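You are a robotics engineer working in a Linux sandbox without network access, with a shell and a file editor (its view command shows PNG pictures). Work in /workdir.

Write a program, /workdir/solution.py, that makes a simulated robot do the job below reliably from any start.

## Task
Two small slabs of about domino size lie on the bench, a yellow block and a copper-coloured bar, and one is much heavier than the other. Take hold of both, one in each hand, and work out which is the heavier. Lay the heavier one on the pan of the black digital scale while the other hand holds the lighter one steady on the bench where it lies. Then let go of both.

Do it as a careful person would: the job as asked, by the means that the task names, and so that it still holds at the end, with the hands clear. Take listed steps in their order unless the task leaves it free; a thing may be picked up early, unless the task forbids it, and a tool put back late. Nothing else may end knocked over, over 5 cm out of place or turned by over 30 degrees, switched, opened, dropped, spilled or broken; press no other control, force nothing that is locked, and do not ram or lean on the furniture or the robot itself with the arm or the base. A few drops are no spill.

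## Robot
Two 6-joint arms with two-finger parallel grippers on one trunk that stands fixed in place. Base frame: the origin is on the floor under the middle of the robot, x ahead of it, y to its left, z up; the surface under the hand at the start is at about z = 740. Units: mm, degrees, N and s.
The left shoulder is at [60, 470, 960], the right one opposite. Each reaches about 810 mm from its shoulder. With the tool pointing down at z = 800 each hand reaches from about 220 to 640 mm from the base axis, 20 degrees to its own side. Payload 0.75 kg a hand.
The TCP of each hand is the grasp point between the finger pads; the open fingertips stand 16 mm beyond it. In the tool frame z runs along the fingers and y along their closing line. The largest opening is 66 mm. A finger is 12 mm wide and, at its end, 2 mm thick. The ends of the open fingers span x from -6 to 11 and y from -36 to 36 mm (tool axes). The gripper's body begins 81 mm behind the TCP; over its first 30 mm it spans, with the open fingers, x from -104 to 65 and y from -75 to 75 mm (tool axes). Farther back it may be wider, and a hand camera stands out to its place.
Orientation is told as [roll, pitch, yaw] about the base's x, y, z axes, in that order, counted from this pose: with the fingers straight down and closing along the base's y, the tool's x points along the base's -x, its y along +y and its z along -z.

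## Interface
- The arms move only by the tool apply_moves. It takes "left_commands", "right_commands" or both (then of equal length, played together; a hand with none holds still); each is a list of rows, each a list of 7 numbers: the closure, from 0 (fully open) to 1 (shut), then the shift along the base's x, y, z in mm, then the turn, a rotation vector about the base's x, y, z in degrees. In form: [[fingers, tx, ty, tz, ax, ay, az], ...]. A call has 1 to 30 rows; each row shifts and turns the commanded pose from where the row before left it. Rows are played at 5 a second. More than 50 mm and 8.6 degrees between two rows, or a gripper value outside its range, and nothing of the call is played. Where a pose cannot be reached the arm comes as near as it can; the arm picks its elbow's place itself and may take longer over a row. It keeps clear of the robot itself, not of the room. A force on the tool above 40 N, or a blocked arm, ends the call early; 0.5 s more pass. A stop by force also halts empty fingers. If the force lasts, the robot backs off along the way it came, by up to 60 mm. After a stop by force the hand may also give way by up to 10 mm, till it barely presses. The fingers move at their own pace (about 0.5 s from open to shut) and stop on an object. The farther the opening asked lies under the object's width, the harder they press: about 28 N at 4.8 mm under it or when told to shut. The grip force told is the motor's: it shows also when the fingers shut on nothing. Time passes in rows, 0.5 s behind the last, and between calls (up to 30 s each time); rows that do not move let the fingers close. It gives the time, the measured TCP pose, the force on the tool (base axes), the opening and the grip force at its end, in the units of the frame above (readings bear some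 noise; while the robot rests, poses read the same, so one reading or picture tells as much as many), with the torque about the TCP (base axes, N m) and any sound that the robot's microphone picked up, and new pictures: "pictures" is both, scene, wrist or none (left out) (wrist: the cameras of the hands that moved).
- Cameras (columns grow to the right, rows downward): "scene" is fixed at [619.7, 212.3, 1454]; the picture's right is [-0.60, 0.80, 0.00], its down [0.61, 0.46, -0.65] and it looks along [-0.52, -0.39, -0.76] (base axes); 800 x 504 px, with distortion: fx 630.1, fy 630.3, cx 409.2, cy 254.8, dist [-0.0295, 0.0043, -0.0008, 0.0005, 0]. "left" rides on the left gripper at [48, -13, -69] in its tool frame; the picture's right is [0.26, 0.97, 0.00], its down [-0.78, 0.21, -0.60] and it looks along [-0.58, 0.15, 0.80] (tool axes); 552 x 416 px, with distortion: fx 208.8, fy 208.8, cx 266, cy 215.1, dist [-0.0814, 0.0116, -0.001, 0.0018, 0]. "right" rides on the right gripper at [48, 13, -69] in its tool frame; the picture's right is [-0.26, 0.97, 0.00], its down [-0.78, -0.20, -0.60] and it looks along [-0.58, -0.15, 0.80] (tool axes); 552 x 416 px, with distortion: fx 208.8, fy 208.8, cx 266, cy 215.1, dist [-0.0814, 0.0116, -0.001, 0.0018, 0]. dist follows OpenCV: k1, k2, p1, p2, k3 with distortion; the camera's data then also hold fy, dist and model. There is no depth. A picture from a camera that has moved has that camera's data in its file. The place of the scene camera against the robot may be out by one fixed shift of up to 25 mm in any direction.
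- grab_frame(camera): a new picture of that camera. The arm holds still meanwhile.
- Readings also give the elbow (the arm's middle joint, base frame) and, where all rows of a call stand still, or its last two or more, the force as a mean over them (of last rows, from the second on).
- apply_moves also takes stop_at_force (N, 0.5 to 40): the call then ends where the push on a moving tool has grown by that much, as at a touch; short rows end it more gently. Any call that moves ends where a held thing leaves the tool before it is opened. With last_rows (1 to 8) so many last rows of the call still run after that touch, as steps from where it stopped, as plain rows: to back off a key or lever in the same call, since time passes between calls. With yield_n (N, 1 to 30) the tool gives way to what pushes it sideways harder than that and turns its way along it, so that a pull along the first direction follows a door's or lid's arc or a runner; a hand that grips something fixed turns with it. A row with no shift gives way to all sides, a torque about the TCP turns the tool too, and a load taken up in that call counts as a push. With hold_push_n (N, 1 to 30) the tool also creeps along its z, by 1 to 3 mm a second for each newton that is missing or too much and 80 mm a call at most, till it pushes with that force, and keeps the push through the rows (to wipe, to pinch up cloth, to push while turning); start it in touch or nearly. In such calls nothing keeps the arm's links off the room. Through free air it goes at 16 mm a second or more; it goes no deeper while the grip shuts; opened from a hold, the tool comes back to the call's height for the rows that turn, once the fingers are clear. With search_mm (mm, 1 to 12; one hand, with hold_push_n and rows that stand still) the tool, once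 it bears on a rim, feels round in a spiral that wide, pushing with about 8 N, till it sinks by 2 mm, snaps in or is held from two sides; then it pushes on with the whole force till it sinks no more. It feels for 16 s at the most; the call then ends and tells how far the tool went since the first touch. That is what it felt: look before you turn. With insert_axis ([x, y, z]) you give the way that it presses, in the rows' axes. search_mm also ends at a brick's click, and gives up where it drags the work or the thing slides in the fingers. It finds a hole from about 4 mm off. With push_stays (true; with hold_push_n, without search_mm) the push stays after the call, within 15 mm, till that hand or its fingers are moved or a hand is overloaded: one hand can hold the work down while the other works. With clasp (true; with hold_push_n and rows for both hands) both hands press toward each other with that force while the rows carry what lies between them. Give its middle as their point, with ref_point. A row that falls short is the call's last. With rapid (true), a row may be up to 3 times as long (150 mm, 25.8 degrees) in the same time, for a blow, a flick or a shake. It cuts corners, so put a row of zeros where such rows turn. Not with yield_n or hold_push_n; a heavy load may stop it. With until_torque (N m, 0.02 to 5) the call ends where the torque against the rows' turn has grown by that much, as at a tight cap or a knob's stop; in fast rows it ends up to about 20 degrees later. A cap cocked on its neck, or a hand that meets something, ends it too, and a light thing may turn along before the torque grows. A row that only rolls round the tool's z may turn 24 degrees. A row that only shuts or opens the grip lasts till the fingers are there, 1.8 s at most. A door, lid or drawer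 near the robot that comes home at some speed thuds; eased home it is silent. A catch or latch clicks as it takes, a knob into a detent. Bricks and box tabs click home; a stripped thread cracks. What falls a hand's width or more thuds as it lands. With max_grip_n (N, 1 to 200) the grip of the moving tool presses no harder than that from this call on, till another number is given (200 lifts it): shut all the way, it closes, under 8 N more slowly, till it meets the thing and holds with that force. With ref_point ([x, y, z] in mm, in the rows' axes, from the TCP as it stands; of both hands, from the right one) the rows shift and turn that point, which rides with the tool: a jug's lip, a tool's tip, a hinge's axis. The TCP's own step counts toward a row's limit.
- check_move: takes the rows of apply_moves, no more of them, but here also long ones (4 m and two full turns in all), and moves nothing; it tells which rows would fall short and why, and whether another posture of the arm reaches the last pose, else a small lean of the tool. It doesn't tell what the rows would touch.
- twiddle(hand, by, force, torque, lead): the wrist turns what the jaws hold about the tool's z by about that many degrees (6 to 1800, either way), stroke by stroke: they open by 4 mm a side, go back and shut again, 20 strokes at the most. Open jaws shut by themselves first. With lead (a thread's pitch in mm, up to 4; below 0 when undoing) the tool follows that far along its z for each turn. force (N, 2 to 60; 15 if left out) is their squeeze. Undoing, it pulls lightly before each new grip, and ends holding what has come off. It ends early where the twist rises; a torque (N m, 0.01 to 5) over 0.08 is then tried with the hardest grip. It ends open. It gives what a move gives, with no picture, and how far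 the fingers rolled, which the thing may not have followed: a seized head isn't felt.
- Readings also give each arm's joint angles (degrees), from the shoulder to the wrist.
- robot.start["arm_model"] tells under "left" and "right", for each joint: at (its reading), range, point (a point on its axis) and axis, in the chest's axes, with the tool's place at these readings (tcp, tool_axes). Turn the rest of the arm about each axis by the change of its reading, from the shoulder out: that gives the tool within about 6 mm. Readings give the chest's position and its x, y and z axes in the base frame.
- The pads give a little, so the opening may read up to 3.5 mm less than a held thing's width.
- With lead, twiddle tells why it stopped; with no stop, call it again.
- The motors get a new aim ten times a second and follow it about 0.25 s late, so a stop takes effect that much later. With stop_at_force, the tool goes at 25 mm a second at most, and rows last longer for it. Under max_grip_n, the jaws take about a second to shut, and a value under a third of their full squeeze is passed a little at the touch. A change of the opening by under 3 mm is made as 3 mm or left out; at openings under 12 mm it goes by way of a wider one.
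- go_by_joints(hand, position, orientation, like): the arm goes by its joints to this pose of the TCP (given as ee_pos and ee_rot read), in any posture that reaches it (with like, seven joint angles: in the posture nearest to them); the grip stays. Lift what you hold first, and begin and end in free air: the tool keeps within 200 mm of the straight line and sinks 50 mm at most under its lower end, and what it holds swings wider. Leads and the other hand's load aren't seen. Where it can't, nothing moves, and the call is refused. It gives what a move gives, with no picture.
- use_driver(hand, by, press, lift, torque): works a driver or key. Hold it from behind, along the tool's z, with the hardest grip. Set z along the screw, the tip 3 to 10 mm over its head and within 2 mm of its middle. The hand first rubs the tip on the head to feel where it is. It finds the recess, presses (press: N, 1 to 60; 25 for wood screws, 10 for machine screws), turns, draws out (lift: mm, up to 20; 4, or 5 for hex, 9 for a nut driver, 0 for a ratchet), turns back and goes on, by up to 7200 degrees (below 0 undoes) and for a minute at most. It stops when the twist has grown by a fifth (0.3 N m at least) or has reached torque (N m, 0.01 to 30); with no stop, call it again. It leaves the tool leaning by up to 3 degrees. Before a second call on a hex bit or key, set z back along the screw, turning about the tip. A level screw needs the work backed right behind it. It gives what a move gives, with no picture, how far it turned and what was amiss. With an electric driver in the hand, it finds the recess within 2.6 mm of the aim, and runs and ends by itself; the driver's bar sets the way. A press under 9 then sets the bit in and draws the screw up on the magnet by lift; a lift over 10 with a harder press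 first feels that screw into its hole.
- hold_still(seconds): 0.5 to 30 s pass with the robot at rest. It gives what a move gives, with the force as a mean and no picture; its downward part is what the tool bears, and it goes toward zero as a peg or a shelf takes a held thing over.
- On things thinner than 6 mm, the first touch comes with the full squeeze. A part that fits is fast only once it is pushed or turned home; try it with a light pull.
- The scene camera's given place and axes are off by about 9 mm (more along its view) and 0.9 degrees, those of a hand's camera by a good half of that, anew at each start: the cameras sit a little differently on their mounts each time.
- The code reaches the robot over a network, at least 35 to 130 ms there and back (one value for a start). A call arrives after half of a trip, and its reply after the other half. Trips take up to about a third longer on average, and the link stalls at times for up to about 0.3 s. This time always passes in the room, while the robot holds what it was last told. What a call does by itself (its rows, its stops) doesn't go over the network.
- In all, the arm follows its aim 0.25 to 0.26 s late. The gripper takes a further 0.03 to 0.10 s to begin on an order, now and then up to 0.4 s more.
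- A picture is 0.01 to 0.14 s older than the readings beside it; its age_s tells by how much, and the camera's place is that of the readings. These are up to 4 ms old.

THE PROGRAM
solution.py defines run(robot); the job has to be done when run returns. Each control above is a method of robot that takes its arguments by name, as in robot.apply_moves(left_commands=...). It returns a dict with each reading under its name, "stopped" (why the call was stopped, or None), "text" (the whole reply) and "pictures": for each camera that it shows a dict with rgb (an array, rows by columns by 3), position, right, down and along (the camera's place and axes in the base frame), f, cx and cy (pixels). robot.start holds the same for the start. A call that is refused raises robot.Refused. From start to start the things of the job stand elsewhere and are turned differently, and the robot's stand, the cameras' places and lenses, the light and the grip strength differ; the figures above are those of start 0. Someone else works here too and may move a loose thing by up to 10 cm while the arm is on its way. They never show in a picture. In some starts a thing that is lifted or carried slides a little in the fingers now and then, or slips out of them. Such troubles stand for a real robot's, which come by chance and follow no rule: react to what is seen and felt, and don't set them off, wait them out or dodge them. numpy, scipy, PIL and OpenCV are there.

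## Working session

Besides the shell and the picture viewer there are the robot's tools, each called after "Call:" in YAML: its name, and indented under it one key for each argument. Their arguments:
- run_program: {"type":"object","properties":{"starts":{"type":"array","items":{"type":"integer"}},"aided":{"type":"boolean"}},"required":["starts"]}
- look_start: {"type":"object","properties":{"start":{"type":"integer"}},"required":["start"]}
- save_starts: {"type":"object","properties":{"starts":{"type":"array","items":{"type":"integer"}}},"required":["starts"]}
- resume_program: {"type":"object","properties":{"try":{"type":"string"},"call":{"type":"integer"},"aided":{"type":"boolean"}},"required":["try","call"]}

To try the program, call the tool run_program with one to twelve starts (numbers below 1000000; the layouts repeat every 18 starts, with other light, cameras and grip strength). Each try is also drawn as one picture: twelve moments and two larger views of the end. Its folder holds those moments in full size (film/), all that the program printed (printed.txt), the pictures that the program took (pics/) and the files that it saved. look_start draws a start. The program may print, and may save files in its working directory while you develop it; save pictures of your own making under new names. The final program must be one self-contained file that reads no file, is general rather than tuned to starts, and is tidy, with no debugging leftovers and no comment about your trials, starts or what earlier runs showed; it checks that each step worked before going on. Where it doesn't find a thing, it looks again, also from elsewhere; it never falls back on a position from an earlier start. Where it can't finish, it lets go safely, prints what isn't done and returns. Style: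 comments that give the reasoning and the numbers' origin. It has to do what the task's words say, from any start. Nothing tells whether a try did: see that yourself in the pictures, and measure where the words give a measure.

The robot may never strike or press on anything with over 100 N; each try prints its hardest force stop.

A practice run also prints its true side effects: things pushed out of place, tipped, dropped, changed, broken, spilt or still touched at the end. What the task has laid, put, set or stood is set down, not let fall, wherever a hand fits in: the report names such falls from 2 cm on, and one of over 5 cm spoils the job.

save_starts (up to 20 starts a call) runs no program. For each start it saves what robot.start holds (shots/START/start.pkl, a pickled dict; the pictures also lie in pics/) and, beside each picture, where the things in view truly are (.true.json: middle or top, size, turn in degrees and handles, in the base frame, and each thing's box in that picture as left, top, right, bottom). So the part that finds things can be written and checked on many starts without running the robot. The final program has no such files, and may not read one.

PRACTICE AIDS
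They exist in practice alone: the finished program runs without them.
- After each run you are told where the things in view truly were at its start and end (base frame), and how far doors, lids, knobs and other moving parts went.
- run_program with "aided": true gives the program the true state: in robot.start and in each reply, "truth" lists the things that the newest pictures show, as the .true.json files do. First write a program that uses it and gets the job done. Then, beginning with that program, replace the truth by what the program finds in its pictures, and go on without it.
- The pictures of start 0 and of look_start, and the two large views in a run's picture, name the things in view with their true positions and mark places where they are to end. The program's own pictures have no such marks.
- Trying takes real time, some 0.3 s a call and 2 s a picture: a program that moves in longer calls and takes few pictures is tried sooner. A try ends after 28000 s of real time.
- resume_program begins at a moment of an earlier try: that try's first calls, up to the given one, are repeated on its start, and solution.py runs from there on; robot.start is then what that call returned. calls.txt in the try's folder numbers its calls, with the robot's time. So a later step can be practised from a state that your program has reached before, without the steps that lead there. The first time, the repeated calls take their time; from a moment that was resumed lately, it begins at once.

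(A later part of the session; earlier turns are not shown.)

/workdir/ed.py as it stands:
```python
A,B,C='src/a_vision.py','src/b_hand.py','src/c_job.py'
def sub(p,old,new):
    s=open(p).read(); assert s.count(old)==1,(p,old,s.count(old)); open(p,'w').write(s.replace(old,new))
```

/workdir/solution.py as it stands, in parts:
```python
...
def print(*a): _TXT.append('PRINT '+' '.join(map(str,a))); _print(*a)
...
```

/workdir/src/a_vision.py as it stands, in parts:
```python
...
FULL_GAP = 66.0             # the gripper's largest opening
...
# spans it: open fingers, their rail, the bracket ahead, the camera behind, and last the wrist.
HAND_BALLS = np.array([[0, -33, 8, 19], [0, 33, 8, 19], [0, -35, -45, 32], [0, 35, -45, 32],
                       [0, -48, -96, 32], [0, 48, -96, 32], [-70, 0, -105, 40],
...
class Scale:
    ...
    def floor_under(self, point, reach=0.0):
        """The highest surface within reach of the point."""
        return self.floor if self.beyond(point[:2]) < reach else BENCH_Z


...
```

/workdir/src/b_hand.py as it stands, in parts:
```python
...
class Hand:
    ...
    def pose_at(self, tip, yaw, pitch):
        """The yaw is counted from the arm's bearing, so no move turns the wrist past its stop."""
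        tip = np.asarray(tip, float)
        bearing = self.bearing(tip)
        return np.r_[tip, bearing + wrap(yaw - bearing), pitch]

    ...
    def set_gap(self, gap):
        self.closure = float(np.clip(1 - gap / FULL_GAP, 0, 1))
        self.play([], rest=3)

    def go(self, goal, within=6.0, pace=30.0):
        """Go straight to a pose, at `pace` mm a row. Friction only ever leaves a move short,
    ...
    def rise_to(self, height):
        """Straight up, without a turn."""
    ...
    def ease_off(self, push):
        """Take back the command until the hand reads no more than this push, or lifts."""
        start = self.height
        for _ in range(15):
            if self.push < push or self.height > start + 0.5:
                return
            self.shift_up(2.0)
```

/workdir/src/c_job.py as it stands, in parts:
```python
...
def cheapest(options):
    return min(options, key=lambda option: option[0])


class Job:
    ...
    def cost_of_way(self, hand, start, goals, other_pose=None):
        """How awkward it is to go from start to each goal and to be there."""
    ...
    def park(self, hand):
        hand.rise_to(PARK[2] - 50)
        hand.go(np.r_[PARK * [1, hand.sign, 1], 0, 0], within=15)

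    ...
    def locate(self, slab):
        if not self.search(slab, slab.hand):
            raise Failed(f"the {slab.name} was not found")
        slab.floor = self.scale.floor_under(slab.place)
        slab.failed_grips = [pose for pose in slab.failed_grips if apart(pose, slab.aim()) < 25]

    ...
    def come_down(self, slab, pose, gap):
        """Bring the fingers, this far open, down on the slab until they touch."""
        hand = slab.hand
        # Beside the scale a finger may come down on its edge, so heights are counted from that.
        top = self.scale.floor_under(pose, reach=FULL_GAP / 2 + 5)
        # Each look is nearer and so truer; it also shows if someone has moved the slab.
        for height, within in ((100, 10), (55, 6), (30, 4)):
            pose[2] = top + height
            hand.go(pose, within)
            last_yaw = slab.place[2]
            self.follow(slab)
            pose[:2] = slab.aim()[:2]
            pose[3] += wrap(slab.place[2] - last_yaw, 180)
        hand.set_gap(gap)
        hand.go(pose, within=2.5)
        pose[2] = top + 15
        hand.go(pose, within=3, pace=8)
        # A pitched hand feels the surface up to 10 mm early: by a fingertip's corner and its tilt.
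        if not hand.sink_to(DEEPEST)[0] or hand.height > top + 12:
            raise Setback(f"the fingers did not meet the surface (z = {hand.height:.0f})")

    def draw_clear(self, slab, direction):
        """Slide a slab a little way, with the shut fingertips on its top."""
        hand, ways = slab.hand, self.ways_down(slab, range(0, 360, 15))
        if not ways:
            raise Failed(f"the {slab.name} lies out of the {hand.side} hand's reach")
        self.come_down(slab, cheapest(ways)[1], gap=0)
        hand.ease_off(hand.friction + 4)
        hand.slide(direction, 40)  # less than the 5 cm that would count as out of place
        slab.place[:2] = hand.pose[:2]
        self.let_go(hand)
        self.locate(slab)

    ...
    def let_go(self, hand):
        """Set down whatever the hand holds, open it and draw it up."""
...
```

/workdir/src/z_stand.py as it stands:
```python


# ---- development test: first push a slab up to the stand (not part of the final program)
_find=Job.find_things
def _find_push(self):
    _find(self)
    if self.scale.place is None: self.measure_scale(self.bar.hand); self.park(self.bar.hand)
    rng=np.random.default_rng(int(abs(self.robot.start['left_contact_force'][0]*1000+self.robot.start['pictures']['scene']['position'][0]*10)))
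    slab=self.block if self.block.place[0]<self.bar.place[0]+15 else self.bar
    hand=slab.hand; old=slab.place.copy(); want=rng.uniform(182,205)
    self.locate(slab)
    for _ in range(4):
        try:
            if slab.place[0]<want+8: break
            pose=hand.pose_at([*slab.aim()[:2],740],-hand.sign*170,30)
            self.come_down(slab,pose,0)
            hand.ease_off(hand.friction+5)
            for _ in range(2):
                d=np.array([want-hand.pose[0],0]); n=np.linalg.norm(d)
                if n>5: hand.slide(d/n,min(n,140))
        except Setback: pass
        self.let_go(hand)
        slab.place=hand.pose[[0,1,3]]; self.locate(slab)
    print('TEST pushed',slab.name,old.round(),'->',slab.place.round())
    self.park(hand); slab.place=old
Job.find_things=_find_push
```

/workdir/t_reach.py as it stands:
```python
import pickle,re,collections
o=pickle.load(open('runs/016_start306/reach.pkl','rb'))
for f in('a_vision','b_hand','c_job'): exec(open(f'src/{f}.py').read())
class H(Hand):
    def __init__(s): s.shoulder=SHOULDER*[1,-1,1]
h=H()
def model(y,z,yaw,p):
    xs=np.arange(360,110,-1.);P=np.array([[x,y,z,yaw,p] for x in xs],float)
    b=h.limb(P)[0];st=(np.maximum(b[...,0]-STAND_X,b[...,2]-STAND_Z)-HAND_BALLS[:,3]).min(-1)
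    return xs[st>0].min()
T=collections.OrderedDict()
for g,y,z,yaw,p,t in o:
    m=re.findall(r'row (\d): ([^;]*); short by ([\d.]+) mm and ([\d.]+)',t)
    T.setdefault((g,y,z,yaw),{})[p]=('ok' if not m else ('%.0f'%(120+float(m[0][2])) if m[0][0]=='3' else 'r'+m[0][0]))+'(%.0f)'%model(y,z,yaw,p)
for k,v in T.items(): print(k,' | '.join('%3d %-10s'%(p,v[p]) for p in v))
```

```bash
cd /workdir && grep -n "sink_to" runs/018_start338/trace.txt | head -4; grep -B2 -m2 "sink_to" runs/018_start338/trace.txt | cut -c1-170;  awk '/TEST/{f=1} f' runs/018_start324/trace.txt | cut -c1-170 | awk '/plan_grip/{g=1} g' | grep -v ' n1 g0.[45]. d.0.0, 0.0, -' | head -100 | awk 'NR<=24 || NR>=40'
```

```text
240:  sink_to(R,725.00) = (True,17.60)
254:  sink_to(R,740.97) = (False,18.40)
265:  sink_to(R,740.97) = (False,8.80)
274:  sink_to(R,740.97) = (False,7.40)
      #162 t170.0 r n1 g0.48 d[0.0, 0.0, -1.6, 0.0, 0.0, 0.0] -> tip[289.3, -259.5, 739.2] rot[0.1, -9.9, 124.7] F[2.2, 0.5, 9.8] gap33.6 
      #163 t170.8 r n1 g0.48 d[0.0, 0.0, -1.6, 0.0, 0.0, 0.0] -> tip[289.6, -259.3, 739.0] rot[0.0, -10.0, 124.7] F[-1.1, -2.8, 17.7] gap32.9 
  sink_to(R,725.00) = (True,17.60)
--
      #175 t180.5 r n1 g0.48 d[0.0, 0.0, -1.6, 0.0, 0.0, 0.0] -> tip[288.4, -260.5, 742.2] rot[0.4, -9.9, 124.5] F[-0.5, -2.2, 6.6] gap34.0 
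      #176 t181.3 r n1 g0.48 d[0.0, 0.0, -1.2, 0.0, 0.0, 0.0] -> tip[288.2, -260.7, 741.2] rot[0.4, -9.9, 124.5] F[-1.4, -2.3, 6.6] gap34.0 
  sink_to(R,740.97) = (False,18.40)
  plan_grip(,bar) = ([202.6, -331.5, 740.0, 198.2, 20.0],14.00)
      #54 t59.9 grab_frame {'camera': 'scene'}
  find(scale,v,[304.6, -104.0, 1.2],100) = [298.2, -94.7, -1.6]
  plan_grip(,bar) = ([202.6, -331.5, 740.0, 198.2, 20.0],14.00)
      #55 t63.9 r n15 g0.00 d[5.6, 69.6, -57.5, -5.3, -9.4, 98.6] -> tip[202.0, -335.8, 841.8] rot[-0.1, -21.0, -162.2] F[-9.0, -7.6, 2.2] gap65.9 
  go(R,[202.6, -331.5, 840.0, 198.2, 20.0],10) = None
      #56 t63.9 grab_frame {'camera': 'right'}
  find(bar,v,[202.6, -331.5, 18.2],45.00) = [198.9, -326.4, 17.7]
      #57 t65.0 r n2 g0.00 d[-3.0, 9.5, -46.8, 0.0, 0.0, 0.0] -> tip[205.3, -324.1, 796.3] rot[-0.2, -19.9, -161.6] F[5.2, 1.3, 6.0] gap65.9 
      #58 t65.8 r n1 g0.00 d[-6.3, -2.2, -1.3, 0.0, 0.0, 0.0] -> tip[199.5, -325.8, 793.7] rot[-0.1, -20.3, -161.4] F[5.5, 2.7, 3.2] gap65.9 
  go(R,[198.9, -326.4, 795.0, 197.7, 20.0],6) = None
      #59 t65.8 grab_frame {'camera': 'right'}
  find(bar,v,[198.9, -326.4, 17.7],45.00) = [198.5, -327.6, 17.1]
      #60 t66.7 r n1 g0.00 d[-1.0, -1.8, -23.7, 0.0, 0.0, 0.0] -> tip[200.2, -325.1, 792.3] rot[-0.2, -19.9, -161.4] F[5.4, 1.8, 6.2] gap65.9 
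      #61 t67.5 r n1 g0.00 d[-1.7, -2.6, -22.3, 0.0, 0.0, 0.0] -> tip[200.0, -325.2, 792.2] rot[-0.2, -19.9, -161.4] F[3.9, 2.2, 7.6] gap65.9 
      #62 t68.2 r n1 g0.00 d[-1.5, -2.5, -22.2, 0.0, 0.0, 0.0] -> tip[199.7, -325.4, 792.1] rot[-0.2, -20.0, -161.4] F[3.1, 0.9, 7.2] gap65.9 
      #63 t69.0 r n1 g0.00 d[-1.2, -2.3, -22.1, 0.0, 0.0, 0.0] -> tip[199.7, -325.8, 792.1] rot[-0.2, -20.0, -161.4] F[2.6, 0.4, 6.8] gap65.9 
      #64 t69.7 r n1 g0.00 d[-1.2, -1.9, -22.1, 0.0, 0.0, 0.0] -> tip[199.6, -325.9, 792.0] rot[-0.2, -20.0, -161.4] F[2.7, 0.0, 6.4] gap65.9 
      #65 t70.5 r n1 g0.00 d[-1.1, -1.8, -22.0, 0.0, 0.0, 0.0] -> tip[199.4, -326.0, 791.9] rot[-0.2, -20.0, -161.4] F[2.6, 0.3, 6.5] gap65.9 
      #66 t71.2 r n1 g0.00 d[-0.9, -1.7, -21.9, 0.0, 0.0, 0.0] -> tip[199.3, -326.1, 791.9] rot[-0.2, -20.1, -161.4] F[2.4, 0.2, 7.2] gap65.9 
      #67 t72.0 r n1 g0.00 d[-0.8, -1.5, -21.9, 0.0, 0.0, 0.0] -> tip[199.5, -325.6, 790.4] rot[-0.2, -20.0, -161.5] F[2.7, 0.8, 6.7] gap65.9 
      #68 t72.8 r n1 g0.00 d[-1.0, -2.1, -20.4, 0.0, 0.0, 0.0] -> tip[199.4, -325.7, 790.3] rot[-0.2, -20.0, -161.5] F[2.5, -0.4, 6.6] gap65.9 
      #69 t73.5 r n1 g0.00 d[-0.9, -2.0, -20.3, 0.0, 0.0, 0.0] -> tip[199.2, -325.8, 790.2] rot[-0.2, -20.0, -161.5] F[1.7, 0.4, 7.0] gap65.9 
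PRINT copper bar: the right hand does not get to [ 199. -328.  770.  197.   20.]
  find(scale,v,[303.5, -104.5, 1.2],45.00) = [304.5, -104.4, 1.2]
      #80 t86.1 r n2 g0.00 d[0.0, 0.0, 26.1, 0.0, 0.0, 0.0] -> tip[304.5, -104.3, 855.9] rot[-0.1, -14.1, 56.3] F[-0.7, -1.6, -9.9] gap65.9 
      #81 t86.9 r n1 g0.00 d[0.0, 0.0, 22.1, 0.0, 0.0, 0.0] -> tip[305.2, -103.3, 878.3] rot[-0.1, -14.2, 56.3] F[-0.6, -1.2, -10.1] gap65.9 
      #82 t89.5 r n10 g0.00 d[-103.4, -249.3, 21.6, 1.8, -0.3, 39.5] -> tip[203.8, -346.6, 919.6] rot[0.8, -18.2, 95.6] F[11.4, 6.1, 1.1] gap65.9 
      #83 t90.2 r n1 g0.00 d[-3.2, -4.6, -19.6, -2.1, -1.0, -0.0] -> tip[198.9, -352.6, 903.6] rot[0.0, -16.3, 95.7] F[7.7, -0.1, 4.1] gap65.9 
  go(R,[201.0, -351.8, 900.0, 95.8, 16.0]) = None
      #84 t90.2 grab_frame {'camera': 'right'}
  find(bar,v,[198.5, -327.6, 17.1],170) = [201.6, -329.3, 17.5]
  search(,bar,R) = True
      #85 t93.2 r n11 g0.00 d[6.7, 24.2, -64.0, 6.1, 5.4, 71.8] -> tip[200.6, -331.6, 837.4] rot[-0.4, -25.5, 166.9] F[-10.2, -5.5, -0.2] gap65.9 
  go(R,[201.6, -329.3, 840.0, 167.5, 25.0],10) = None
      #86 t93.2 grab_frame {'camera': 'right'}
  find(bar,v,[201.6, -329.3, 17.5],45.00) = [200.7, -327.0, 18.1]
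      #87 t94.4 r n2 g0.00 d[0.1, 4.6, -42.4, 0.0, 0.0, 0.0] -> tip[205.4, -325.2, 797.1] rot[-0.9, -24.8, 167.6] F[5.2, 1.0, 6.4] gap65.9 
  go(R,[200.7, -327.0, 795.0, 168.1, 25.0],6) = None
      #88 t94.4 grab_frame {'camera': 'right'}
  find(bar,v,[200.7, -327.0, 18.1],45.00) = [200.4, -328.4, 18.1]
      #89 t95.3 r n1 g0.00 d[-5.0, -3.1, -27.1, 0.0, 0.0, 0.0] -> tip[199.9, -328.4, 771.1] rot[-0.9, -24.8, 168.0] F[4.8, 3.3, 6.4] gap65.9 
  go(R,[200.4, -328.4, 770.0, 168.1, 25.0],4) = None
      #90 t95.3 grab_frame {'camera': 'right'}
  find(bar,v,[200.4, -328.4, 18.1],45.00) = [199.7, -328.9, 17.9]
      #91 t97.0 r n3 g1.00 d[0.0, 0.0, 0.0, 0.0, 0.0, 0.0] -> tip[199.1, -329.6, 768.8] rot[-0.7, -25.0, 167.9] F[3.4, -0.4, 5.4] gap0.0 
  go(R,[199.7, -328.9, 770.0, 167.9, 25.0]) = None
      #92 t98.0 r n2 g1.00 d[0.6, 0.7, -13.8, 0.0, 0.0, 0.0] -> tip[197.7, -328.7, 755.3] rot[-0.5, -25.1, 167.7] F[-0.1, -0.9, 6.0] gap0.0 
  go(R,[199.7, -328.9, 755.0, 167.9, 25.0]) = None
      #93 t98.7 r n1 g1.00 d[0.0, 0.0, -1.6, 0.0, 0.0, 0.0] -> tip[197.7, -328.6, 754.4] rot[-0.5, -25.1, 167.7] F[-0.3, -2.1, 7.2] gap0.0 
      #94 t99.5 r n1 g1.00 d[0.0, 0.0, -1.6, 0.0, 0.0, 0.0] -> tip[197.4, -328.5, 753.5] rot[-0.5, -25.2, 167.8] F[-1.3, -1.7, 7.4] gap0.0 
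      #95 t100.2 r n1 g1.00 d[0.0, 0.0, -1.6, 0.0, 0.0, 0.0] -> tip[197.4, -328.2, 751.3] rot[-0.6, -25.1, 167.7] F[1.0, -0.5, 7.6] gap0.0 
      #96 t101.0 r n1 g1.00 d[0.0, 0.0, -1.6, 0.0, 0.0, 0.0] -> tip[196.5, -328.8, 749.7] rot[-0.3, -25.4, 167.6] F[-5.7, -5.3, 10.0] gap0.0 
      #97 t101.8 r n1 g1.00 d[0.0, 0.0, -1.6, 0.0, 0.0, 0.0] -> tip[196.6, -328.7, 749.3] rot[-0.3, -25.4, 167.6] F[-2.2, -5.3, 17.3] gap0.0 
      #98 t102.5 r n1 g1.00 d[0.0, 0.0, -1.6, 0.0, 0.0, 0.0] -> tip[196.4, -328.8, 749.2] rot[-0.4, -25.4, 167.7] F[-1.2, -7.1, 22.7] gap0.0 
  sink_to(R,725.00) = (True,9.60)
      #99 t103.3 r n1 g1.00 d[0.0, 0.0, 2.0, 0.0, 0.0, 0.0] -> tip[196.4, -328.6, 749.2] rot[-0.4, -25.4, 167.7] F[-1.5, -6.8, 16.3] gap0.0 
      #100 t104.0 r n1 g1.00 d[0.0, 0.0, 2.0, 0.0, 0.0, 0.0] -> tip[196.4, -328.4, 749.3] rot[-0.4, -25.4, 167.7] F[-2.3, -5.7, 12.4] gap0.0 
      #101 t104.8 r n1 g1.00 d[0.0, 0.0, 2.0, 0.0, 0.0, 0.0] -> tip[196.3, -328.3, 749.5] rot[-0.3, -25.5, 167.4] F[-0.4, -2.8, 1.5] gap0.0 
  ease_off(R,11.60) = None
      #102 t106.9 r n8 g1.00 d[40.0, 0.0, 0.0, 0.0, 0.0, 0.0] -> tip[234.6, -327.4, 750.8] rot[-0.5, -25.2, 168.0] F[-11.6, -3.3, 3.9] gap0.0 
      #103 t107.7 r n1 g1.00 d[0.0, 0.0, 2.0, 0.0, 0.0, 0.0] -> tip[234.5, -327.8, 751.2] rot[-0.3, -25.4, 168.0] F[-7.7, -2.2, 0.1] gap0.0 
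  ease_off(R,0.50) = None
      #104 t109.5 r n3 g0.70 d[0.0, 0.0, 0.0, 0.0, 0.0, 0.0] -> tip[234.6, -327.8, 751.2] rot[-0.3, -25.4, 168.0] F[1.5, 0.5, -1.5] gap19.9 
      #105 t110.4 r n2 g0.70 d[0.0, 0.0, 30.0, 0.0, 0.0, 0.0] -> tip[230.6, -329.4, 775.8] rot[0.6, -26.5, 167.1] F[-0.5, 0.7, -10.1] gap19.9 
      #106 t111.2 r n1 g0.70 d[0.0, 0.0, 5.4, 0.0, 0.0, 0.0] -> tip[230.1, -329.2, 781.9] rot[0.6, -26.5, 167.1] F[-0.8, -0.3, -11.0] gap19.9 
  release(,R) = None
      #107 t112.5 r n4 g0.70 d[0.0, 0.0, 100.0, 0.0, 0.0, 0.0] -> tip[230.3, -329.0, 879.2] rot[0.8, -26.6, 166.9] F[-0.6, -0.5, -9.5] gap19.9 
      #108 t113.3 r n1 g0.70 d[0.0, 0.0, 3.0, 0.0, 0.0, 0.0] -> tip[231.0, -328.4, 882.5] rot[0.8, -26.7, 166.9] F[-0.7, -1.6, -11.5] gap19.9 
      #109 t114.9 r n3 g0.00 d[0.0, 0.0, 0.0, 0.0, 0.0, 0.0] -> tip[232.0, -328.5, 883.9] rot[0.5, -26.3, 167.1] F[1.6, 0.1, -8.3] gap65.9 
      #110 t119.4 r n19 g0.00 d[-12.2, -6.4, 16.7, -10.8, -2.8, -128.1] -> tip[226.4, -337.3, 903.2] rot[-0.9, -9.8, 39.8] F[-2.3, -3.0, -9.2] gap65.9 
  go(R,[224.8, -335.4, 900.0, 39.2, 12.0]) = None
      #111 t119.4 grab_frame {'camera': 'right'}
  find(bar,v,[234.6, -327.4, 17.9],170) = None
      #112 t119.4 grab_frame {'camera': 'scene'}
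  find(bar,v) = [187.5, -317.6, 15.8]
      #113 t122.6 r n10 g0.00 d[-24.0, -62.9, -4.4, 20.6, -6.7, 60.4] -> tip[201.1, -388.6, 903.1] rot[0.3, -32.8, 99.9] F[-10.3, 4.8, -3.4] gap65.9 
  go(R,[201.1, -393.9, 900.0, 100.1, 32.0]) = None
      #114 t122.6 grab_frame {'camera': 'right'}
  find(bar,v,[187.5, -317.6, 15.8],170) = [202.5, -330.2, 18.1]
  search(,bar,R) = True
  draw_clear(,bar,[1.0, 0.0]) = None
      #115 t122.6 grab_frame {'camera': 'scene'}
  find(scale,v,[304.5, -104.4, 1.2],100) = [298.0, -94.7, -1.8]
  plan_grip(,bar) = ([202.5, -330.2, 740.0, 198.1, 35.0],14.00)
```

```bash
cd /workdir && python - <<'EOF'
from ed import *
sub(A,'''[0, -35, -45, 32], [0, 35, -45, 32],''','''[-3, -38, -35, 34], [-3, 38, -35, 34],''')
sub(C,'''        top = self.scale.floor_under(pose, reach=FULL_GAP / 2 + 5)
''','''        top = self.scale.floor_under(pose, reach=FULL_GAP / 2 + 5)
        if gap == 0:
            top = max(top, slab.floor + slab.size[2])
''')
sub(C,'''        self.come_down(slab, cheapest(ways)[1], gap=0)
        hand.ease_off(hand.friction + 4)
''','''        self.come_down(slab, cheapest(ways)[1], gap=0)  # the touch leaves a push of about 10 N
''')
EOF
cat >> src/z_stand.py <<'EOF'

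# ---- and stand the bar on its narrow side
def _narrow(self):
    _find_push(self)
    if self.bar.place[0]<self.block.place[0]-15: return
    slab=self.bar; hand=slab.hand
    for _ in range(3):
        try:
            self.locate(slab)
            poses=[hand.pose_at([*slab.place[:2],740],slab.place[2]+t,40) for t in(90,270)]
            pose=min(poses,key=lambda p:self.cost_of_way(hand,p+[0,0,100,0,0],p)+self.cost_of_way(hand,p,p-[0,0,0,0,72]))
            self.come_down(slab,pose,66)
            hand.rise_to(hand.height+3); hand.set_gap(0); hand.rise_to(hand.height+45)
            p=hand.pose; p[4]=-32; hand.go(p); p[2]-=25; hand.go(p,pace=10); self.let_go(hand); print('TEST stood up'); break
        except Setback as e: print('TEST',e); self.let_go(hand)
    self.park(hand)
Job.find_things=_narrow
EOF
sed -i 's/            hand.ease_off(hand.friction+5)\n//' src/z_stand.py; grep -v "ease_off(hand.friction+5)" src/z_stand.py > t && mv t src/z_stand.py
./build.sh && cat src/z_stand.py >> solution.py && awk 'length>100' src/a_vision.py src/b_hand.py src/c_job.py; python t_reach.py | grep '^(44, -330, 770'
```

```text
(44, -330, 770, 180)   0 202(210)   |  20 185(192)   |  30 185(188)   |  40 183(186)  
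(44, -330, 770, 150)   0 222(228)   |  20 206(213)   |  30 199(206)   |  40 197(203)  
(44, -330, 770, 120)   0 233(240)   |  20 222(231)   |  30 217(227)   |  40 212(223)  
(44, -330, 770, 90)   0 225(243)   |  20 228(243)   |  30 228(243)   |  40 239(251)  
(44, -330, 770, 0)   0 202(199)   | -15 186(186)   | -30 185(183)  
(44, -330, 770, 45)   0 227(227)   | -15 215(218)   | -30 204(210)  
```

Call:
run_program:
  starts: [342,343,352,356,361,370]

```text
start 342: the program ran to its end; ended at 393 s after 388 calls; force stops 1, the hardest at 40 N; side effects: none; picture: runs/019_start342/film.png
truly, at the start (base frame, mm): beeswax block middle [348.0, 80.0, 747.0], turned -139.0 degrees; copper ingot middle [275.0, -339.0, 744.0], turned 16.0 degrees; kitchen scale pan top [408.0, -106.0, 758.0], turned -90.0 degrees; lid middle [588.0, -443.0, 1053.0], turned 90.0 degrees; kitchen scale middle [390.0, -106.0, 749.0], turned -90.0 degrees; water bottle middle [588.0, -443.0, 899.0], turned 90.0 degrees; kitchen scale tare button middle [304.0, -161.0, 759.0], slid to -0.0 (shut 0.0, open 2.0); long plastic wrapper middle [605.0, -263.0, 743.0], its own corners [[644.0, -413.0, 746.0], [588.0, -110.0, 740.0], [563.0, -114.0, 742.0], [619.0, -416.0, 740.0]], 100% lying open; red and yellow snack bag middle [663.0, -81.0, 753.0]; brass filigree ornament middle [647.0, -240.0, 749.0], turned 82.0 degrees; desk lamp middle [609.0, 384.0, 968.0], turned 90.0 degrees; flat file middle [678.0, -386.0, 748.0], turned 90.0 degrees; black pin vice middle [670.0, -479.0, 752.0], turned 90.0 degrees; striped tissue pack middle [743.0, -9.0, 768.0]
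truly, at the end (base frame, mm): beeswax block middle [347.0, 79.0, 747.0], turned -141.0 degrees; copper ingot middle [383.0, -100.0, 762.0], turned -75.0 degrees; kitchen scale pan top [408.0, -106.0, 758.0], turned -90.0 degrees; kitchen scale tare button middle [304.0, -161.0, 759.0], slid to -0.0 (shut 0.0, open 2.0); lid middle [588.0, -443.0, 1053.0], turned 90.0 degrees; water bottle middle [588.0, -443.0, 899.0], turned 90.0 degrees; kitchen scale middle [390.0, -106.0, 749.0], turned -90.0 degrees; long plastic wrapper middle [605.0, -263.0, 743.0], its own corners [[644.0, -413.0, 746.0], [588.0, -110.0, 740.0], [563.0, -114.0, 742.0], [619.0, -416.0, 740.0]], 100% lying open; brass filigree ornament middle [647.0, -240.0, 749.0], turned 82.0 degrees
truly, parts that move: kitchen scale tare button slides from 0 (shut) to 2 (open) mm: -0 at the start, -0 to -0 on the way, -0 at the end; desk lamp switch slides from 0 (shut) to 2 (open) mm: -0 at the start, -0 to -0 on the way, -0 at the end
TEST pushed copper bar [ 258. -325.   15.] -> [ 188. -249.   41.]
hefted: copper bar 0.71 N, yellow block 0.17 N
done: the copper bar lies on the scale
calls 388 t 393.4

start 343: the program ran to its end; ended at 492 s after 490 calls; force stops 0; side effects: none; picture: runs/019_start343/film.png
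truly, at the start (base frame, mm): beeswax block middle [243.0, 238.0, 747.0], turned 45.0 degrees; copper ingot middle [246.0, -234.0, 744.0], turned 3.0 degrees; kitchen scale pan top [408.0, 35.0, 758.0], turned -90.0 degrees; kitchen scale tare button middle [304.0, -20.0, 759.0], slid to -0.0 (shut 0.0, open 2.0); kitchen scale middle [390.0, 35.0, 749.0], turned -90.0 degrees; long plastic wrapper middle [605.0, -213.0, 743.0], its own corners [[644.0, -362.0, 746.0], [588.0, -59.0, 740.0], [563.0, -63.0, 742.0], [620.0, -366.0, 740.0]], 100% lying open; water bottle middle [588.0, -393.0, 899.0], turned 90.0 degrees; brass filigree ornament middle [647.0, -190.0, 749.0], turned 82.0 degrees; desk lamp middle [609.0, 525.0, 968.0], turned 90.0 degrees; red and yellow snack bag middle [663.0, -31.0, 753.0]; flat file middle [678.0, -336.0, 748.0], turned 90.0 degrees; steel parts cup middle [720.0, 355.0, 758.0], turned 90.0 degrees; borax bag middle [729.0, -175.0, 745.0]; desk lamp switch middle [537.0, 572.0, 762.0], slid to -0.0 (shut 0.0, open 2.0); crumpled tissue middle [749.0, -111.0, 745.0], its own corners [[770.0, -172.0, 740.0], [810.0, -108.0, 750.0], [731.0, -50.0, 742.0], [687.0, -109.0, 740.0]], 92% lying open; striped tissue pack middle [743.0, 41.0, 768.0]
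truly, at the end (base frame, mm): beeswax block middle [227.0, 223.0, 747.0], turned 46.0 degrees; copper ingot middle [406.0, 40.0, 762.0], turned -110.0 degrees; kitchen scale pan top [408.0, 35.0, 758.0], turned -90.0 degrees; lid middle [588.0, -393.0, 1053.0], turned 90.0 degrees; water bottle middle [588.0, -393.0, 899.0], turned 90.0 degrees; desk lamp middle [609.0, 525.0, 968.0], turned 90.0 degrees; kitchen scale tare button middle [304.0, -20.0, 759.0], slid to -0.0 (shut 0.0, open 2.0); kitchen scale middle [390.0, 35.0, 749.0], turned -90.0 degrees; long plastic wrapper middle [605.0, -213.0, 743.0], its own corners [[644.0, -362.0, 746.0], [588.0, -59.0, 740.0], [563.0, -63.0, 742.0], [620.0, -366.0, 740.0]], 100% lying open
truly, parts that move: kitchen scale tare button slides from 0 (shut) to 2 (open) mm: -0 at the start, -0 to -0 on the way, -0 at the end; desk lamp switch slides from 0 (shut) to 2 (open) mm: -0 at the start, -0 to -0 on the way, -0 at the end
TEST pushed yellow block [251. 228.  46.] -> [198. 222.  47.]
TEST the right hand does not get to [ 248. -237.  755.   95.   40.]
TEST stood up
hefted: copper bar 0.75 N, yellow block 0.54 N
done: the copper bar lies on the scale
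calls 490 t 491.6

start 352: the program ran to its end; ended at 702 s after 667 calls; force stops 0; side effects: none; picture: runs/019_start352/film.png
truly, at the start (base frame, mm): beeswax block middle [297.0, 134.0, 747.0], turned 16.0 degrees; copper ingot middle [407.0, -282.0, 744.0], turned 29.0 degrees; kitchen scale pan top [408.0, -35.0, 758.0], turned -90.0 degrees; kitchen scale middle [390.0, -35.0, 749.0], turned -90.0 degrees; lid middle [588.0, -393.0, 1053.0], turned 90.0 degrees; kitchen scale tare button middle [304.0, -90.0, 759.0], slid to -0.0 (shut 0.0, open 2.0); water bottle middle [588.0, -393.0, 899.0], turned 90.0 degrees; red and yellow snack bag middle [663.0, -31.0, 753.0]; long plastic wrapper middle [605.0, -213.0, 743.0], its own corners [[644.0, -363.0, 746.0], [588.0, -60.0, 740.0], [563.0, -64.0, 742.0], [619.0, -366.0, 740.0]], 100% lying open; brass filigree ornament middle [647.0, -190.0, 749.0], turned 82.0 degrees; striped tissue pack middle [743.0, 41.0, 768.0]; flat file middle [678.0, -336.0, 748.0], turned 90.0 degrees; desk lamp middle [609.0, 455.0, 968.0], turned 90.0 degrees; steel parts cup middle [720.0, 285.0, 758.0], turned 90.0 degrees; borax bag middle [729.0, -176.0, 745.0]; black pin vice middle [670.0, -429.0, 752.0], turned 90.0 degrees
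truly, at the end (base frame, mm): beeswax block middle [229.0, 107.0, 747.0], turned 28.0 degrees; copper ingot middle [411.0, -36.0, 765.0], turned 67.0 degrees; kitchen scale pan top [408.0, -35.0, 758.0], turned -90.0 degrees; lid middle [588.0, -393.0, 1053.0], turned 90.0 degrees; desk lamp middle [609.0, 455.0, 968.0], turned 90.0 degrees; water bottle middle [588.0, -393.0, 899.0], turned 90.0 degrees; kitchen scale tare button middle [304.0, -90.0, 759.0], slid to -0.0 (shut 0.0, open 2.0); desk lamp switch middle [537.0, 502.0, 762.0], slid to -0.0 (shut 0.0, open 2.0); kitchen scale middle [390.0, -35.0, 749.0], turned -90.0 degrees; long plastic wrapper middle [605.0, -213.0, 743.0], its own corners [[644.0, -363.0, 746.0], [588.0, -60.0, 740.0], [563.0, -64.0, 742.0], [619.0, -366.0, 740.0]], 100% lying open
truly, parts that move: kitchen scale tare button slides from 0 (shut) to 2 (open) mm: -0 at the start, -0 to -0 on the way, -0 at the end; desk lamp switch slides from 0 (shut) to 2 (open) mm: -0 at the start, -0 to -0 on the way, -0 at the end; soldering tweezers leaf turns from 0 (shut) to 2 (open) degrees: -0 at the start, -0 to -0 on the way, -0 at the end
TEST pushed yellow block [292. 129.  17.] -> [191. 103.  30.]
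TEST stood up
copper bar: it stood on its narrow side
copper bar: it stood on its narrow side
hefted: copper bar 0.68 N, yellow block 0.27 N
done: the copper bar lies on the scale
calls 667 t 701.5

start 356: the program ran to its end; ended at 390 s after 408 calls; force stops 0; side effects: none; picture: runs/019_start356/film.png
truly, at the start (base frame, mm): beeswax block middle [294.0, 127.0, 747.0], turned 107.0 degrees; copper ingot middle [292.0, -260.0, 744.0], turned -61.0 degrees; kitchen scale pan top [408.0, -34.0, 758.0], turned -90.0 degrees; water bottle middle [588.0, -393.0, 899.0], turned 90.0 degrees; long plastic wrapper middle [605.0, -213.0, 743.0], its own corners [[644.0, -363.0, 746.0], [588.0, -60.0, 740.0], [563.0, -64.0, 742.0], [619.0, -366.0, 740.0]], 100% lying open; kitchen scale middle [390.0, -34.0, 749.0], turned -90.0 degrees; kitchen scale tare button middle [304.0, -89.0, 759.0], slid to -0.0 (shut 0.0, open 2.0); brass filigree ornament middle [647.0, -190.0, 749.0], turned 82.0 degrees; flat file middle [678.0, -336.0, 748.0], turned 90.0 degrees; black pin vice middle [670.0, -429.0, 752.0], turned 90.0 degrees; part stripped red wire middle [744.0, -386.0, 742.0], turned 90.0 degrees; borax bag middle [729.0, -176.0, 745.0]; thick copper wire middle [751.0, -358.0, 742.0], turned 90.0 degrees; rusty steel wire stub middle [754.0, -222.0, 741.0], turned 90.0 degrees; red and yellow snack bag middle [663.0, -31.0, 753.0]; crumpled tissue middle [749.0, -111.0, 745.0], its own corners [[770.0, -172.0, 740.0], [810.0, -108.0, 750.0], [731.0, -51.0, 742.0], [686.0, -109.0, 740.0]], 92% lying open
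truly, at the end (base frame, mm): beeswax block middle [236.0, 113.0, 747.0], turned 105.0 degrees; copper ingot middle [418.0, -22.0, 762.0], turned -117.0 degrees; kitchen scale pan top [408.0, -34.0, 758.0], turned -90.0 degrees; desk lamp middle [609.0, 456.0, 968.0], turned 90.0 degrees; water bottle middle [588.0, -393.0, 899.0], turned 90.0 degrees; kitchen scale tare button middle [304.0, -89.0, 759.0], slid to -0.0 (shut 0.0, open 2.0); kitchen scale middle [390.0, -34.0, 749.0], turned -90.0 degrees; long plastic wrapper middle [605.0, -213.0, 743.0], its own corners [[644.0, -363.0, 746.0], [588.0, -60.0, 740.0], [563.0, -64.0, 742.0], [619.0, -366.0, 740.0]], 100% lying open
truly, parts that move: kitchen scale tare button slides from 0 (shut) to 2 (open) mm: -0 at the start, -0 to -0 on the way, -0 at the end; desk lamp switch slides from 0 (shut) to 2 (open) mm: -0 at the start, -0 to -0 on the way, -0 at the end
TEST pushed yellow block [269.  89. 109.] -> [189.  96. 108.]
TEST the right hand does not get to [ 269. -246.  770.   36.   40.]
TEST the right hand does not get to [ 269. -247.  770.   38.   40.]
TEST the right hand does not get to [ 269. -246.  770.   37.   40.]
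hefted: copper bar 0.65 N, yellow block -0.18 N
done: the copper bar lies on the scale
calls 408 t 389.8

start 361: the program ran to its end; ended at 679 s after 651 calls; force stops 0; side effects: none; picture: runs/019_start361/film.png
truly, at the start (base frame, mm): beeswax block middle [243.0, 238.0, 747.0], turned 45.0 degrees; copper ingot middle [246.0, -234.0, 744.0], turned 3.0 degrees; kitchen scale pan top [408.0, 35.0, 758.0], turned -90.0 degrees; water bottle middle [588.0, -393.0, 899.0], turned 90.0 degrees; long plastic wrapper middle [605.0, -213.0, 743.0], its own corners [[644.0, -363.0, 746.0], [588.0, -60.0, 740.0], [563.0, -64.0, 742.0], [619.0, -366.0, 740.0]], 100% lying open; lid middle [588.0, -393.0, 1053.0], turned 90.0 degrees; kitchen scale tare button middle [304.0, -20.0, 759.0], slid to -0.0 (shut 0.0, open 2.0); brass filigree ornament middle [647.0, -190.0, 749.0], turned 82.0 degrees; kitchen scale middle [390.0, 35.0, 749.0], turned -90.0 degrees; flat file middle [678.0, -336.0, 748.0], turned 90.0 degrees; red and yellow snack bag middle [663.0, -31.0, 753.0]; borax bag middle [729.0, -176.0, 745.0]; crumpled tissue middle [749.0, -111.0, 745.0], its own corners [[770.0, -172.0, 740.0], [810.0, -108.0, 750.0], [731.0, -51.0, 742.0], [686.0, -109.0, 740.0]], 92% lying open; black pin vice middle [670.0, -429.0, 752.0], turned 90.0 degrees; part stripped red wire middle [744.0, -386.0, 742.0], turned 90.0 degrees; thick copper wire middle [751.0, -358.0, 742.0], turned 90.0 degrees
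truly, at the end (base frame, mm): beeswax block middle [240.0, 221.0, 747.0], turned 37.0 degrees; copper ingot middle [408.0, 40.0, 762.0], turned -110.0 degrees; kitchen scale pan top [408.0, 35.0, 758.0], turned -90.0 degrees; lid middle [588.0, -393.0, 1053.0], turned 90.0 degrees; water bottle middle [588.0, -393.0, 899.0], turned 90.0 degrees; desk lamp middle [609.0, 525.0, 968.0], turned 90.0 degrees; kitchen scale tare button middle [304.0, -20.0, 759.0], slid to -0.0 (shut 0.0, open 2.0); kitchen scale middle [390.0, 35.0, 749.0], turned -90.0 degrees; desk lamp switch middle [537.0, 572.0, 762.0], slid to -0.0 (shut 0.0, open 2.0); long plastic wrapper middle [605.0, -213.0, 743.0], its own corners [[644.0, -363.0, 746.0], [588.0, -60.0, 740.0], [563.0, -64.0, 742.0], [619.0, -366.0, 740.0]], 100% lying open
truly, parts that move: kitchen scale tare button slides from 0 (shut) to 2 (open) mm: -0 at the start, -0 to -0 on the way, -0 at the end; desk lamp switch slides from 0 (shut) to 2 (open) mm: -0 at the start, -0 to -0 on the way, -0 at the end
TEST pushed yellow block [234. 248.  44.] -> [187. 225.  51.]
TEST the right hand does not get to [ 248. -238.  755.   92.   40.]
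TEST the right hand does not get to [ 248. -237.  755.   92.   40.]
TEST the right hand does not get to [ 248. -237.  755.   92.   40.]
yellow block: the left hand has no way to take it for the job
yellow block: the left hand has no way to take it for the job
yellow block: the left hand has no way to take it for the job
yellow block: the left hand has no way to take it for the job
hefted: copper bar 0.67 N, yellow block 0.35 N
done: the copper bar lies on the scale
calls 651 t 678.5

start 370: the program ran to its end; ended at 573 s after 557 calls; force stops 0; side effects: none; picture: runs/019_start370/film.png
truly, at the start (base frame, mm): beeswax block middle [297.0, 134.0, 747.0], turned 16.0 degrees; copper ingot middle [407.0, -282.0, 744.0], turned 29.0 degrees; kitchen scale pan top [408.0, -35.0, 758.0], turned -90.0 degrees; lid middle [588.0, -393.0, 1053.0], turned 90.0 degrees; water bottle middle [588.0, -393.0, 899.0], turned 90.0 degrees; kitchen scale middle [390.0, -35.0, 749.0], turned -90.0 degrees; kitchen scale tare button middle [304.0, -90.0, 759.0], slid to -0.0 (shut 0.0, open 2.0); long plastic wrapper middle [605.0, -213.0, 743.0], its own corners [[644.0, -363.0, 746.0], [588.0, -60.0, 740.0], [563.0, -64.0, 742.0], [619.0, -366.0, 740.0]], 100% lying open; flat file middle [678.0, -336.0, 748.0], turned 90.0 degrees; brass filigree ornament middle [647.0, -190.0, 749.0], turned 82.0 degrees; part stripped red wire middle [744.0, -386.0, 742.0], turned 90.0 degrees; borax bag middle [729.0, -176.0, 745.0]; brass rod middle [798.0, -321.0, 741.0], turned 90.0 degrees; red and yellow snack bag middle [663.0, -31.0, 753.0]; dapping punch middle [816.0, -281.0, 750.0], turned 90.0 degrees
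truly, at the end (base frame, mm): beeswax block middle [199.0, 179.0, 747.0], turned 17.0 degrees; copper ingot middle [410.0, -34.0, 762.0], turned 52.0 degrees; kitchen scale pan top [408.0, -35.0, 758.0], turned -90.0 degrees; lid middle [588.0, -393.0, 1053.0], turned 90.0 degrees; water bottle middle [588.0, -393.0, 899.0], turned 90.0 degrees; kitchen scale tare button middle [304.0, -90.0, 759.0], slid to -0.0 (shut 0.0, open 2.0); kitchen scale middle [390.0, -35.0, 749.0], turned -90.0 degrees; long plastic wrapper middle [605.0, -213.0, 743.0], its own corners [[644.0, -363.0, 746.0], [588.0, -60.0, 740.0], [563.0, -64.0, 742.0], [619.0, -366.0, 740.0]], 100% lying open
truly, parts that move: kitchen scale tare button slides from 0 (shut) to 2 (open) mm: -0 at the start, -0 to -0 on the way, -0 at the end; desk lamp switch slides from 0 (shut) to 2 (open) mm: -0 at the start, -0 to -0 on the way, -0 at the end; soldering tweezers leaf turns from 0 (shut) to 2 (open) degrees: -0 at the start, -0 to -0 on the way, -0 at the end
TEST pushed yellow block [330. 130.  18.] -> [199. 168.  17.]
TEST stood up
copper bar: it stood on its narrow side
copper bar: it stood on its narrow side
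hefted: copper bar 0.57 N, yellow block 0.34 N
done: the copper bar lies on the scale
calls 557 t 572.7
```

```bash
cd /workdir && grep -n -B3 -A1 -i "force" runs/019_start342/trace.txt | cut -c1-200 | head -12; grep -n "TEST" runs/019_start342/trace.txt; for r in 352 370; do echo == $r; grep -B6 "lay_flat" runs/019_start$r/trace.txt | cut -c1-150 | sed 's/ 0.0, 0.0, 0.0\]/]/'; grep "plan_grip(,bar" runs/019_start$r/trace.txt; done; echo == 361; grep -E "draw_clear|d\[40.0|plan_grip\(,block" -B0 runs/019_start361/trace.txt | cut -c1-150 | head -12;  grep -E "d\[40.0" -B4 runs/019_start361/trace.txt | cut -c1-150 | head -12; grep "find(block" runs/019_start361/trace.txt | sed -n 12,22p
```

```text
66-      #43 t43.7 r n1 g1.00 d[0.0, 0.0, -1.6, 0.0, 0.0, 0.0] -> tip[282.4, -329.6, 742.1] rot[0.1, -30.2, 171.7] F[-11.7, -4.0, 15.5] gap0.0 
67-  sink_to(R,725.00) = (True,25.60)
68-      #44 t47.9 r n18 g1.00 d[-90.0, 0.0, 0.0, 0.0, 0.0, 0.0] -> tip[212.6, -324.7, 741.9] rot[-1.8, -27.3, 171.6] F[25.0, 0.1, 17.2] gap0.0 
69:      #45 t49.5 r n4 g1.00 d[-20.0, 0.0, 0.0, 0.0, 0.0, 0.0] -> tip[199.9, -323.5, 742.0] rot[-2.2, -27.0, 171.7] F[-4.5, -0.3, 1.1] gap0.0 stopped in row 4 (right hand): the force on the tool pass
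70-      #46 t50.2 r n1 g1.00 d[0.0, 0.0, 2.0, 0.0, 0.0, 0.0] -> tip[199.5, -324.3, 742.4] rot[-2.0, -27.2, 171.8] F[-2.7, 0.4, -4.9] gap0.0 
162:PRINT TEST pushed copper bar [ 258. -325.   15.] -> [ 188. -249.   41.]
== 352
      #258 t265.4 r n3 g0.59 d[0.0, 0.0, 0.0,] -> tip[420.9, -277.1, 742.1] rot[-0.1, -9.9, 26.5] F[2.1, 2.1, -0.2] gap26.8 
      #259 t266.4 r n1 g0.59 d[0.0, 0.0, 9.5,] -> tip[417.2, -279.7, 741.5] rot[-0.3, -8.7, 26.5] F[2.9, 1.6, -7.2] gap26.8 
      #260 t267.2 r n1 g0.59 d[0.0, 0.0, 10.1,] -> tip[414.9, -280.9, 747.8] rot[-0.3, -8.0, 26.5] F[4.7, 3.4, -10.5] gap26.8 
      #261 t268.0 r n1 g0.59 d[0.0, 0.0, 3.8,] -> tip[414.2, -281.3, 751.0] rot[-0.3, -7.8, 26.5] F[2.0, 0.4, -10.0] gap26.8 
      #262 t268.8 r n1 g0.59 d[0.0, 0.0, -7.9,] -> tip[417.2, -279.6, 752.1] rot[-0.3, -8.7, 26.5] F[0.1, 0.1, 1.2] gap26.8 
      #263 t270.4 r n5 g0.59 d[-11.2, 22.4, 0.0,] -> tip[405.9, -259.2, 752.2] rot[-0.3, -8.8, 26.5] F[-5.9, -5.2, -0.7] gap26.8 
  lay_flat(,bar) = None
--
      #346 t356.6 r n3 g0.59 d[0.0, 0.0, 0.0,] -> tip[410.0, -267.3, 742.5] rot[-0.3, -9.7, 26.0] F[-0.9, -1.1, 0.1] gap26.8 
      #347 t357.5 r n1 g0.59 d[0.0, 0.0, 9.1,] -> tip[407.1, -269.2, 742.1] rot[-0.5, -8.8, 25.9] F[3.3, 1.2, -6.7] gap26.8 
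      #348 t358.3 r n1 g0.59 d[0.0, 0.0, 9.5,] -> tip[404.7, -271.0, 747.0] rot[-0.7, -8.0, 26.0] F[3.8, 1.3, -10.5] gap26.8 
      #349 t359.1 r n1 g0.59 d[0.0, 0.0, 4.6,] -> tip[404.9, -270.9, 751.2] rot[-0.7, -8.0, 25.9] F[2.5, 1.8, -11.2] gap26.8 
      #350 t359.9 r n1 g0.59 d[0.0, 0.0, -7.3,] -> tip[406.9, -269.8, 751.5] rot[-0.6, -8.6, 25.9] F[-0.2, 0.8, -1.2] gap26.8 
      #351 t361.6 r n5 g0.59 d[-10.9, 22.5, 0.0,] -> tip[396.3, -248.9, 752.3] rot[-0.6, -8.9, 25.9] F[-5.2, -5.9, -1.6] gap26.8 
  lay_flat(,bar) = None
  plan_grip(,bar) = ([424.6, -281.8, 740.0, 30.5, 10.0],14.00)
  plan_grip(,bar) = ([408.9, -271.4, 740.0, 25.4, 10.0],14.00)
  plan_grip(,bar) = ([403.0, -260.0, 740.0, 22.3, 10.0],14.00)
== 370
      #191 t194.1 r n3 g0.59 d[0.0, 0.0, 0.0,] -> tip[412.4, -276.7, 743.2] rot[0.0, -9.9, 27.8] F[-1.9, -0.5, 0.0] gap26.9 
      #192 t194.9 r n1 g0.59 d[0.0, 0.0, 8.6,] -> tip[408.9, -278.8, 743.0] rot[-0.1, -8.8, 27.8] F[0.9, 0.2, -5.6] gap26.9 
      #193 t195.7 r n1 g0.59 d[0.0, 0.0, 8.8,] -> tip[407.0, -279.5, 746.4] rot[-0.1, -8.3, 27.8] F[7.2, 4.2, -10.8] gap26.9 
      #194 t196.5 r n1 g0.59 d[0.0, 0.0, 5.4,] -> tip[406.6, -279.7, 751.8] rot[-0.1, -8.2, 27.8] F[5.9, 2.7, -10.2] gap26.9 
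      #195 t197.3 r n1 g0.59 d[0.0, 0.0, -7.1,] -> tip[407.9, -279.0, 752.0] rot[-0.1, -8.6, 27.8] F[0.6, 2.0, -1.2] gap26.9 
      #196 t198.9 r n5 g0.59 d[-11.7, 22.1, 0.0,] -> tip[397.2, -258.7, 752.3] rot[-0.1, -8.9, 27.7] F[-5.4, -4.2, 1.0] gap26.9 
  lay_flat(,bar) = None
--
      #274 t277.8 r n3 g0.59 d[0.0, 0.0, 0.0,] -> tip[411.4, -267.8, 743.5] rot[0.0, -10.3, 13.6] F[-2.6, -1.8, 0.2] gap26.9 
      #275 t278.6 r n1 g0.59 d[0.0, 0.0, 8.4,] -> tip[408.3, -269.7, 743.1] rot[-0.3, -9.4, 13.6] F[4.9, 3.4, -5.7] gap26.9 
      #276 t279.4 r n1 g0.59 d[0.0, 0.0, 8.8,] -> tip[406.3, -270.8, 746.9] rot[-0.5, -8.7, 13.7] F[7.1, 3.9, -10.7] gap26.9 
      #277 t280.2 r n1 g0.59 d[0.0, 0.0, 5.0,] -> tip[405.5, -271.1, 750.8] rot[-0.6, -8.5, 13.7] F[3.2, 1.1, -10.7] gap26.9 
      #278 t281.0 r n1 g0.59 d[0.0, 0.0, -7.8,] -> tip[407.3, -270.2, 751.0] rot[-0.4, -9.1, 13.7] F[2.7, 1.6, -0.4] gap26.9 
      #279 t282.6 r n5 g0.59 d[-5.9, 24.3, 0.0,] -> tip[402.2, -245.4, 756.0] rot[-0.1, -10.0, 13.6] F[-8.8, -7.8, 2.5] gap26.9 
  lay_flat(,bar) = None
  plan_grip(,bar) = ([426.3, -282.3, 740.0, 32.5, 10.0],14.00)
  plan_grip(,bar) = ([405.2, -263.8, 740.0, 16.9, 10.0],14.00)
  plan_grip(,bar) = ([408.7, -258.3, 740.0, 11.1, 10.0],14.00)
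== 361
  plan_grip(,block) = None
--
      #290 t282.0 l n8 g1.00 d[40.0, 0.0, 0.0, 0.0, 0.0, 0.0] -> tip[225.4, 236.4, 749.7] rot[-0.4, -25.6, -175.2] F[-10.2, 7.7, 5.4] gap0.0 
--
  draw_clear(,block,[1.0, 0.0]) = None
  plan_grip(,block) = None
--
  plan_grip(,block) = None
--
      #328 t322.6 l n8 g1.00 d[40.0, 0.0, 0.0, 0.0, 0.0, 0.0] -> tip[226.7, 235.0, 749.5] rot[-0.1, -24.7, -179.7] F[-10.1, 7.4, 5.3] gap0.0 
--
  draw_clear(,block,[1.0, 0.0]) = None
      #287 t278.1 l n1 g1.00 d[0.0, 0.0, -1.6, 0.0, 0.0, 0.0] -> tip[188.8, 234.1, 755.0] rot[0.3, -25.2, -175.6] F[0.8, -0.1, 8.5] gap0.0 
      #288 t279.0 l n1 g1.00 d[0.0, 0.0, -1.6, 0.0, 0.0, 0.0] -> tip[188.8, 233.9, 754.7] rot[0.4, -25.2, -175.6] F[1.0, 0.9, 13.4] gap0.0 
      #289 t279.8 l n1 g1.00 d[0.0, 0.0, -1.6, 0.0, 0.0, 0.0] -> tip[188.8, 233.7, 754.5] rot[0.5, -25.2, -175.6] F[0.0, 3.2, 16.7] gap0.0 
  sink_to(L,725.00) = (True,19.20)
      #290 t282.0 l n8 g1.00 d[40.0, 0.0, 0.0, 0.0, 0.0, 0.0] -> tip[225.4, 236.4, 749.7] rot[-0.4, -25.6, -175.2] F[-10.2, 7.7, 5.4] gap0.0 
--
      #325 t318.7 l n1 g1.00 d[0.0, 0.0, -1.6, 0.0, 0.0, 0.0] -> tip[191.2, 233.8, 754.9] rot[0.2, -24.5, -179.9] F[0.8, -1.7, 7.0] gap0.0 
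      #326 t319.5 l n1 g1.00 d[0.0, 0.0, -1.6, 0.0, 0.0, 0.0] -> tip[191.2, 233.9, 754.5] rot[0.2, -24.5, -179.9] F[-2.0, 3.1, 11.7] gap0.0 
      #327 t320.4 l n1 g1.00 d[0.0, 0.0, -1.6, 0.0, 0.0, 0.0] -> tip[191.0, 233.5, 754.2] rot[0.3, -24.6, -180.0] F[-2.1, 4.6, 20.1] gap0.0 
  sink_to(L,725.00) = (True,19.20)
      #328 t322.6 l n8 g1.00 d[40.0, 0.0, 0.0, 0.0, 0.0, 0.0] -> tip[226.7, 235.0, 749.5] rot[-0.1, -24.7, -179.7] F[-10.1, 7.4, 5.3] gap0.0 
--
  find(block,v,[182.7, 224.1, 49.5],45.00) = [182.1, 225.1, 49.6]
  find(block,v,[225.4, 236.4, 49.6],170) = [182.0, 212.9, 46.2]
  find(block,v,[182.0, 212.9, 46.2],170) = [188.7, 226.1, 47.1]
  find(block,v,[188.7, 226.1, 47.1],45.00) = [186.8, 223.7, 46.1]
  find(block,v,[186.8, 223.7, 46.1],45.00) = [185.2, 224.3, 46.4]
  find(block,v,[185.2, 224.3, 46.4],45.00) = [184.4, 224.6, 46.5]
  find(block,v,[226.7, 235.0, 46.5],170) = [184.6, 213.6, 42.3]
  find(block,v,[184.6, 213.6, 42.3],170) = [191.7, 226.8, 43.2]
  find(block,v,[191.7, 226.8, 43.2],45.00) = [189.2, 223.9, 42.6]
  find(block,v,[189.2, 223.9, 42.6],45.00) = [188.1, 225.1, 43.5]
  find(block,v,[188.1, 225.1, 43.5],45.00) = [187.7, 225.7, 43.1]
```

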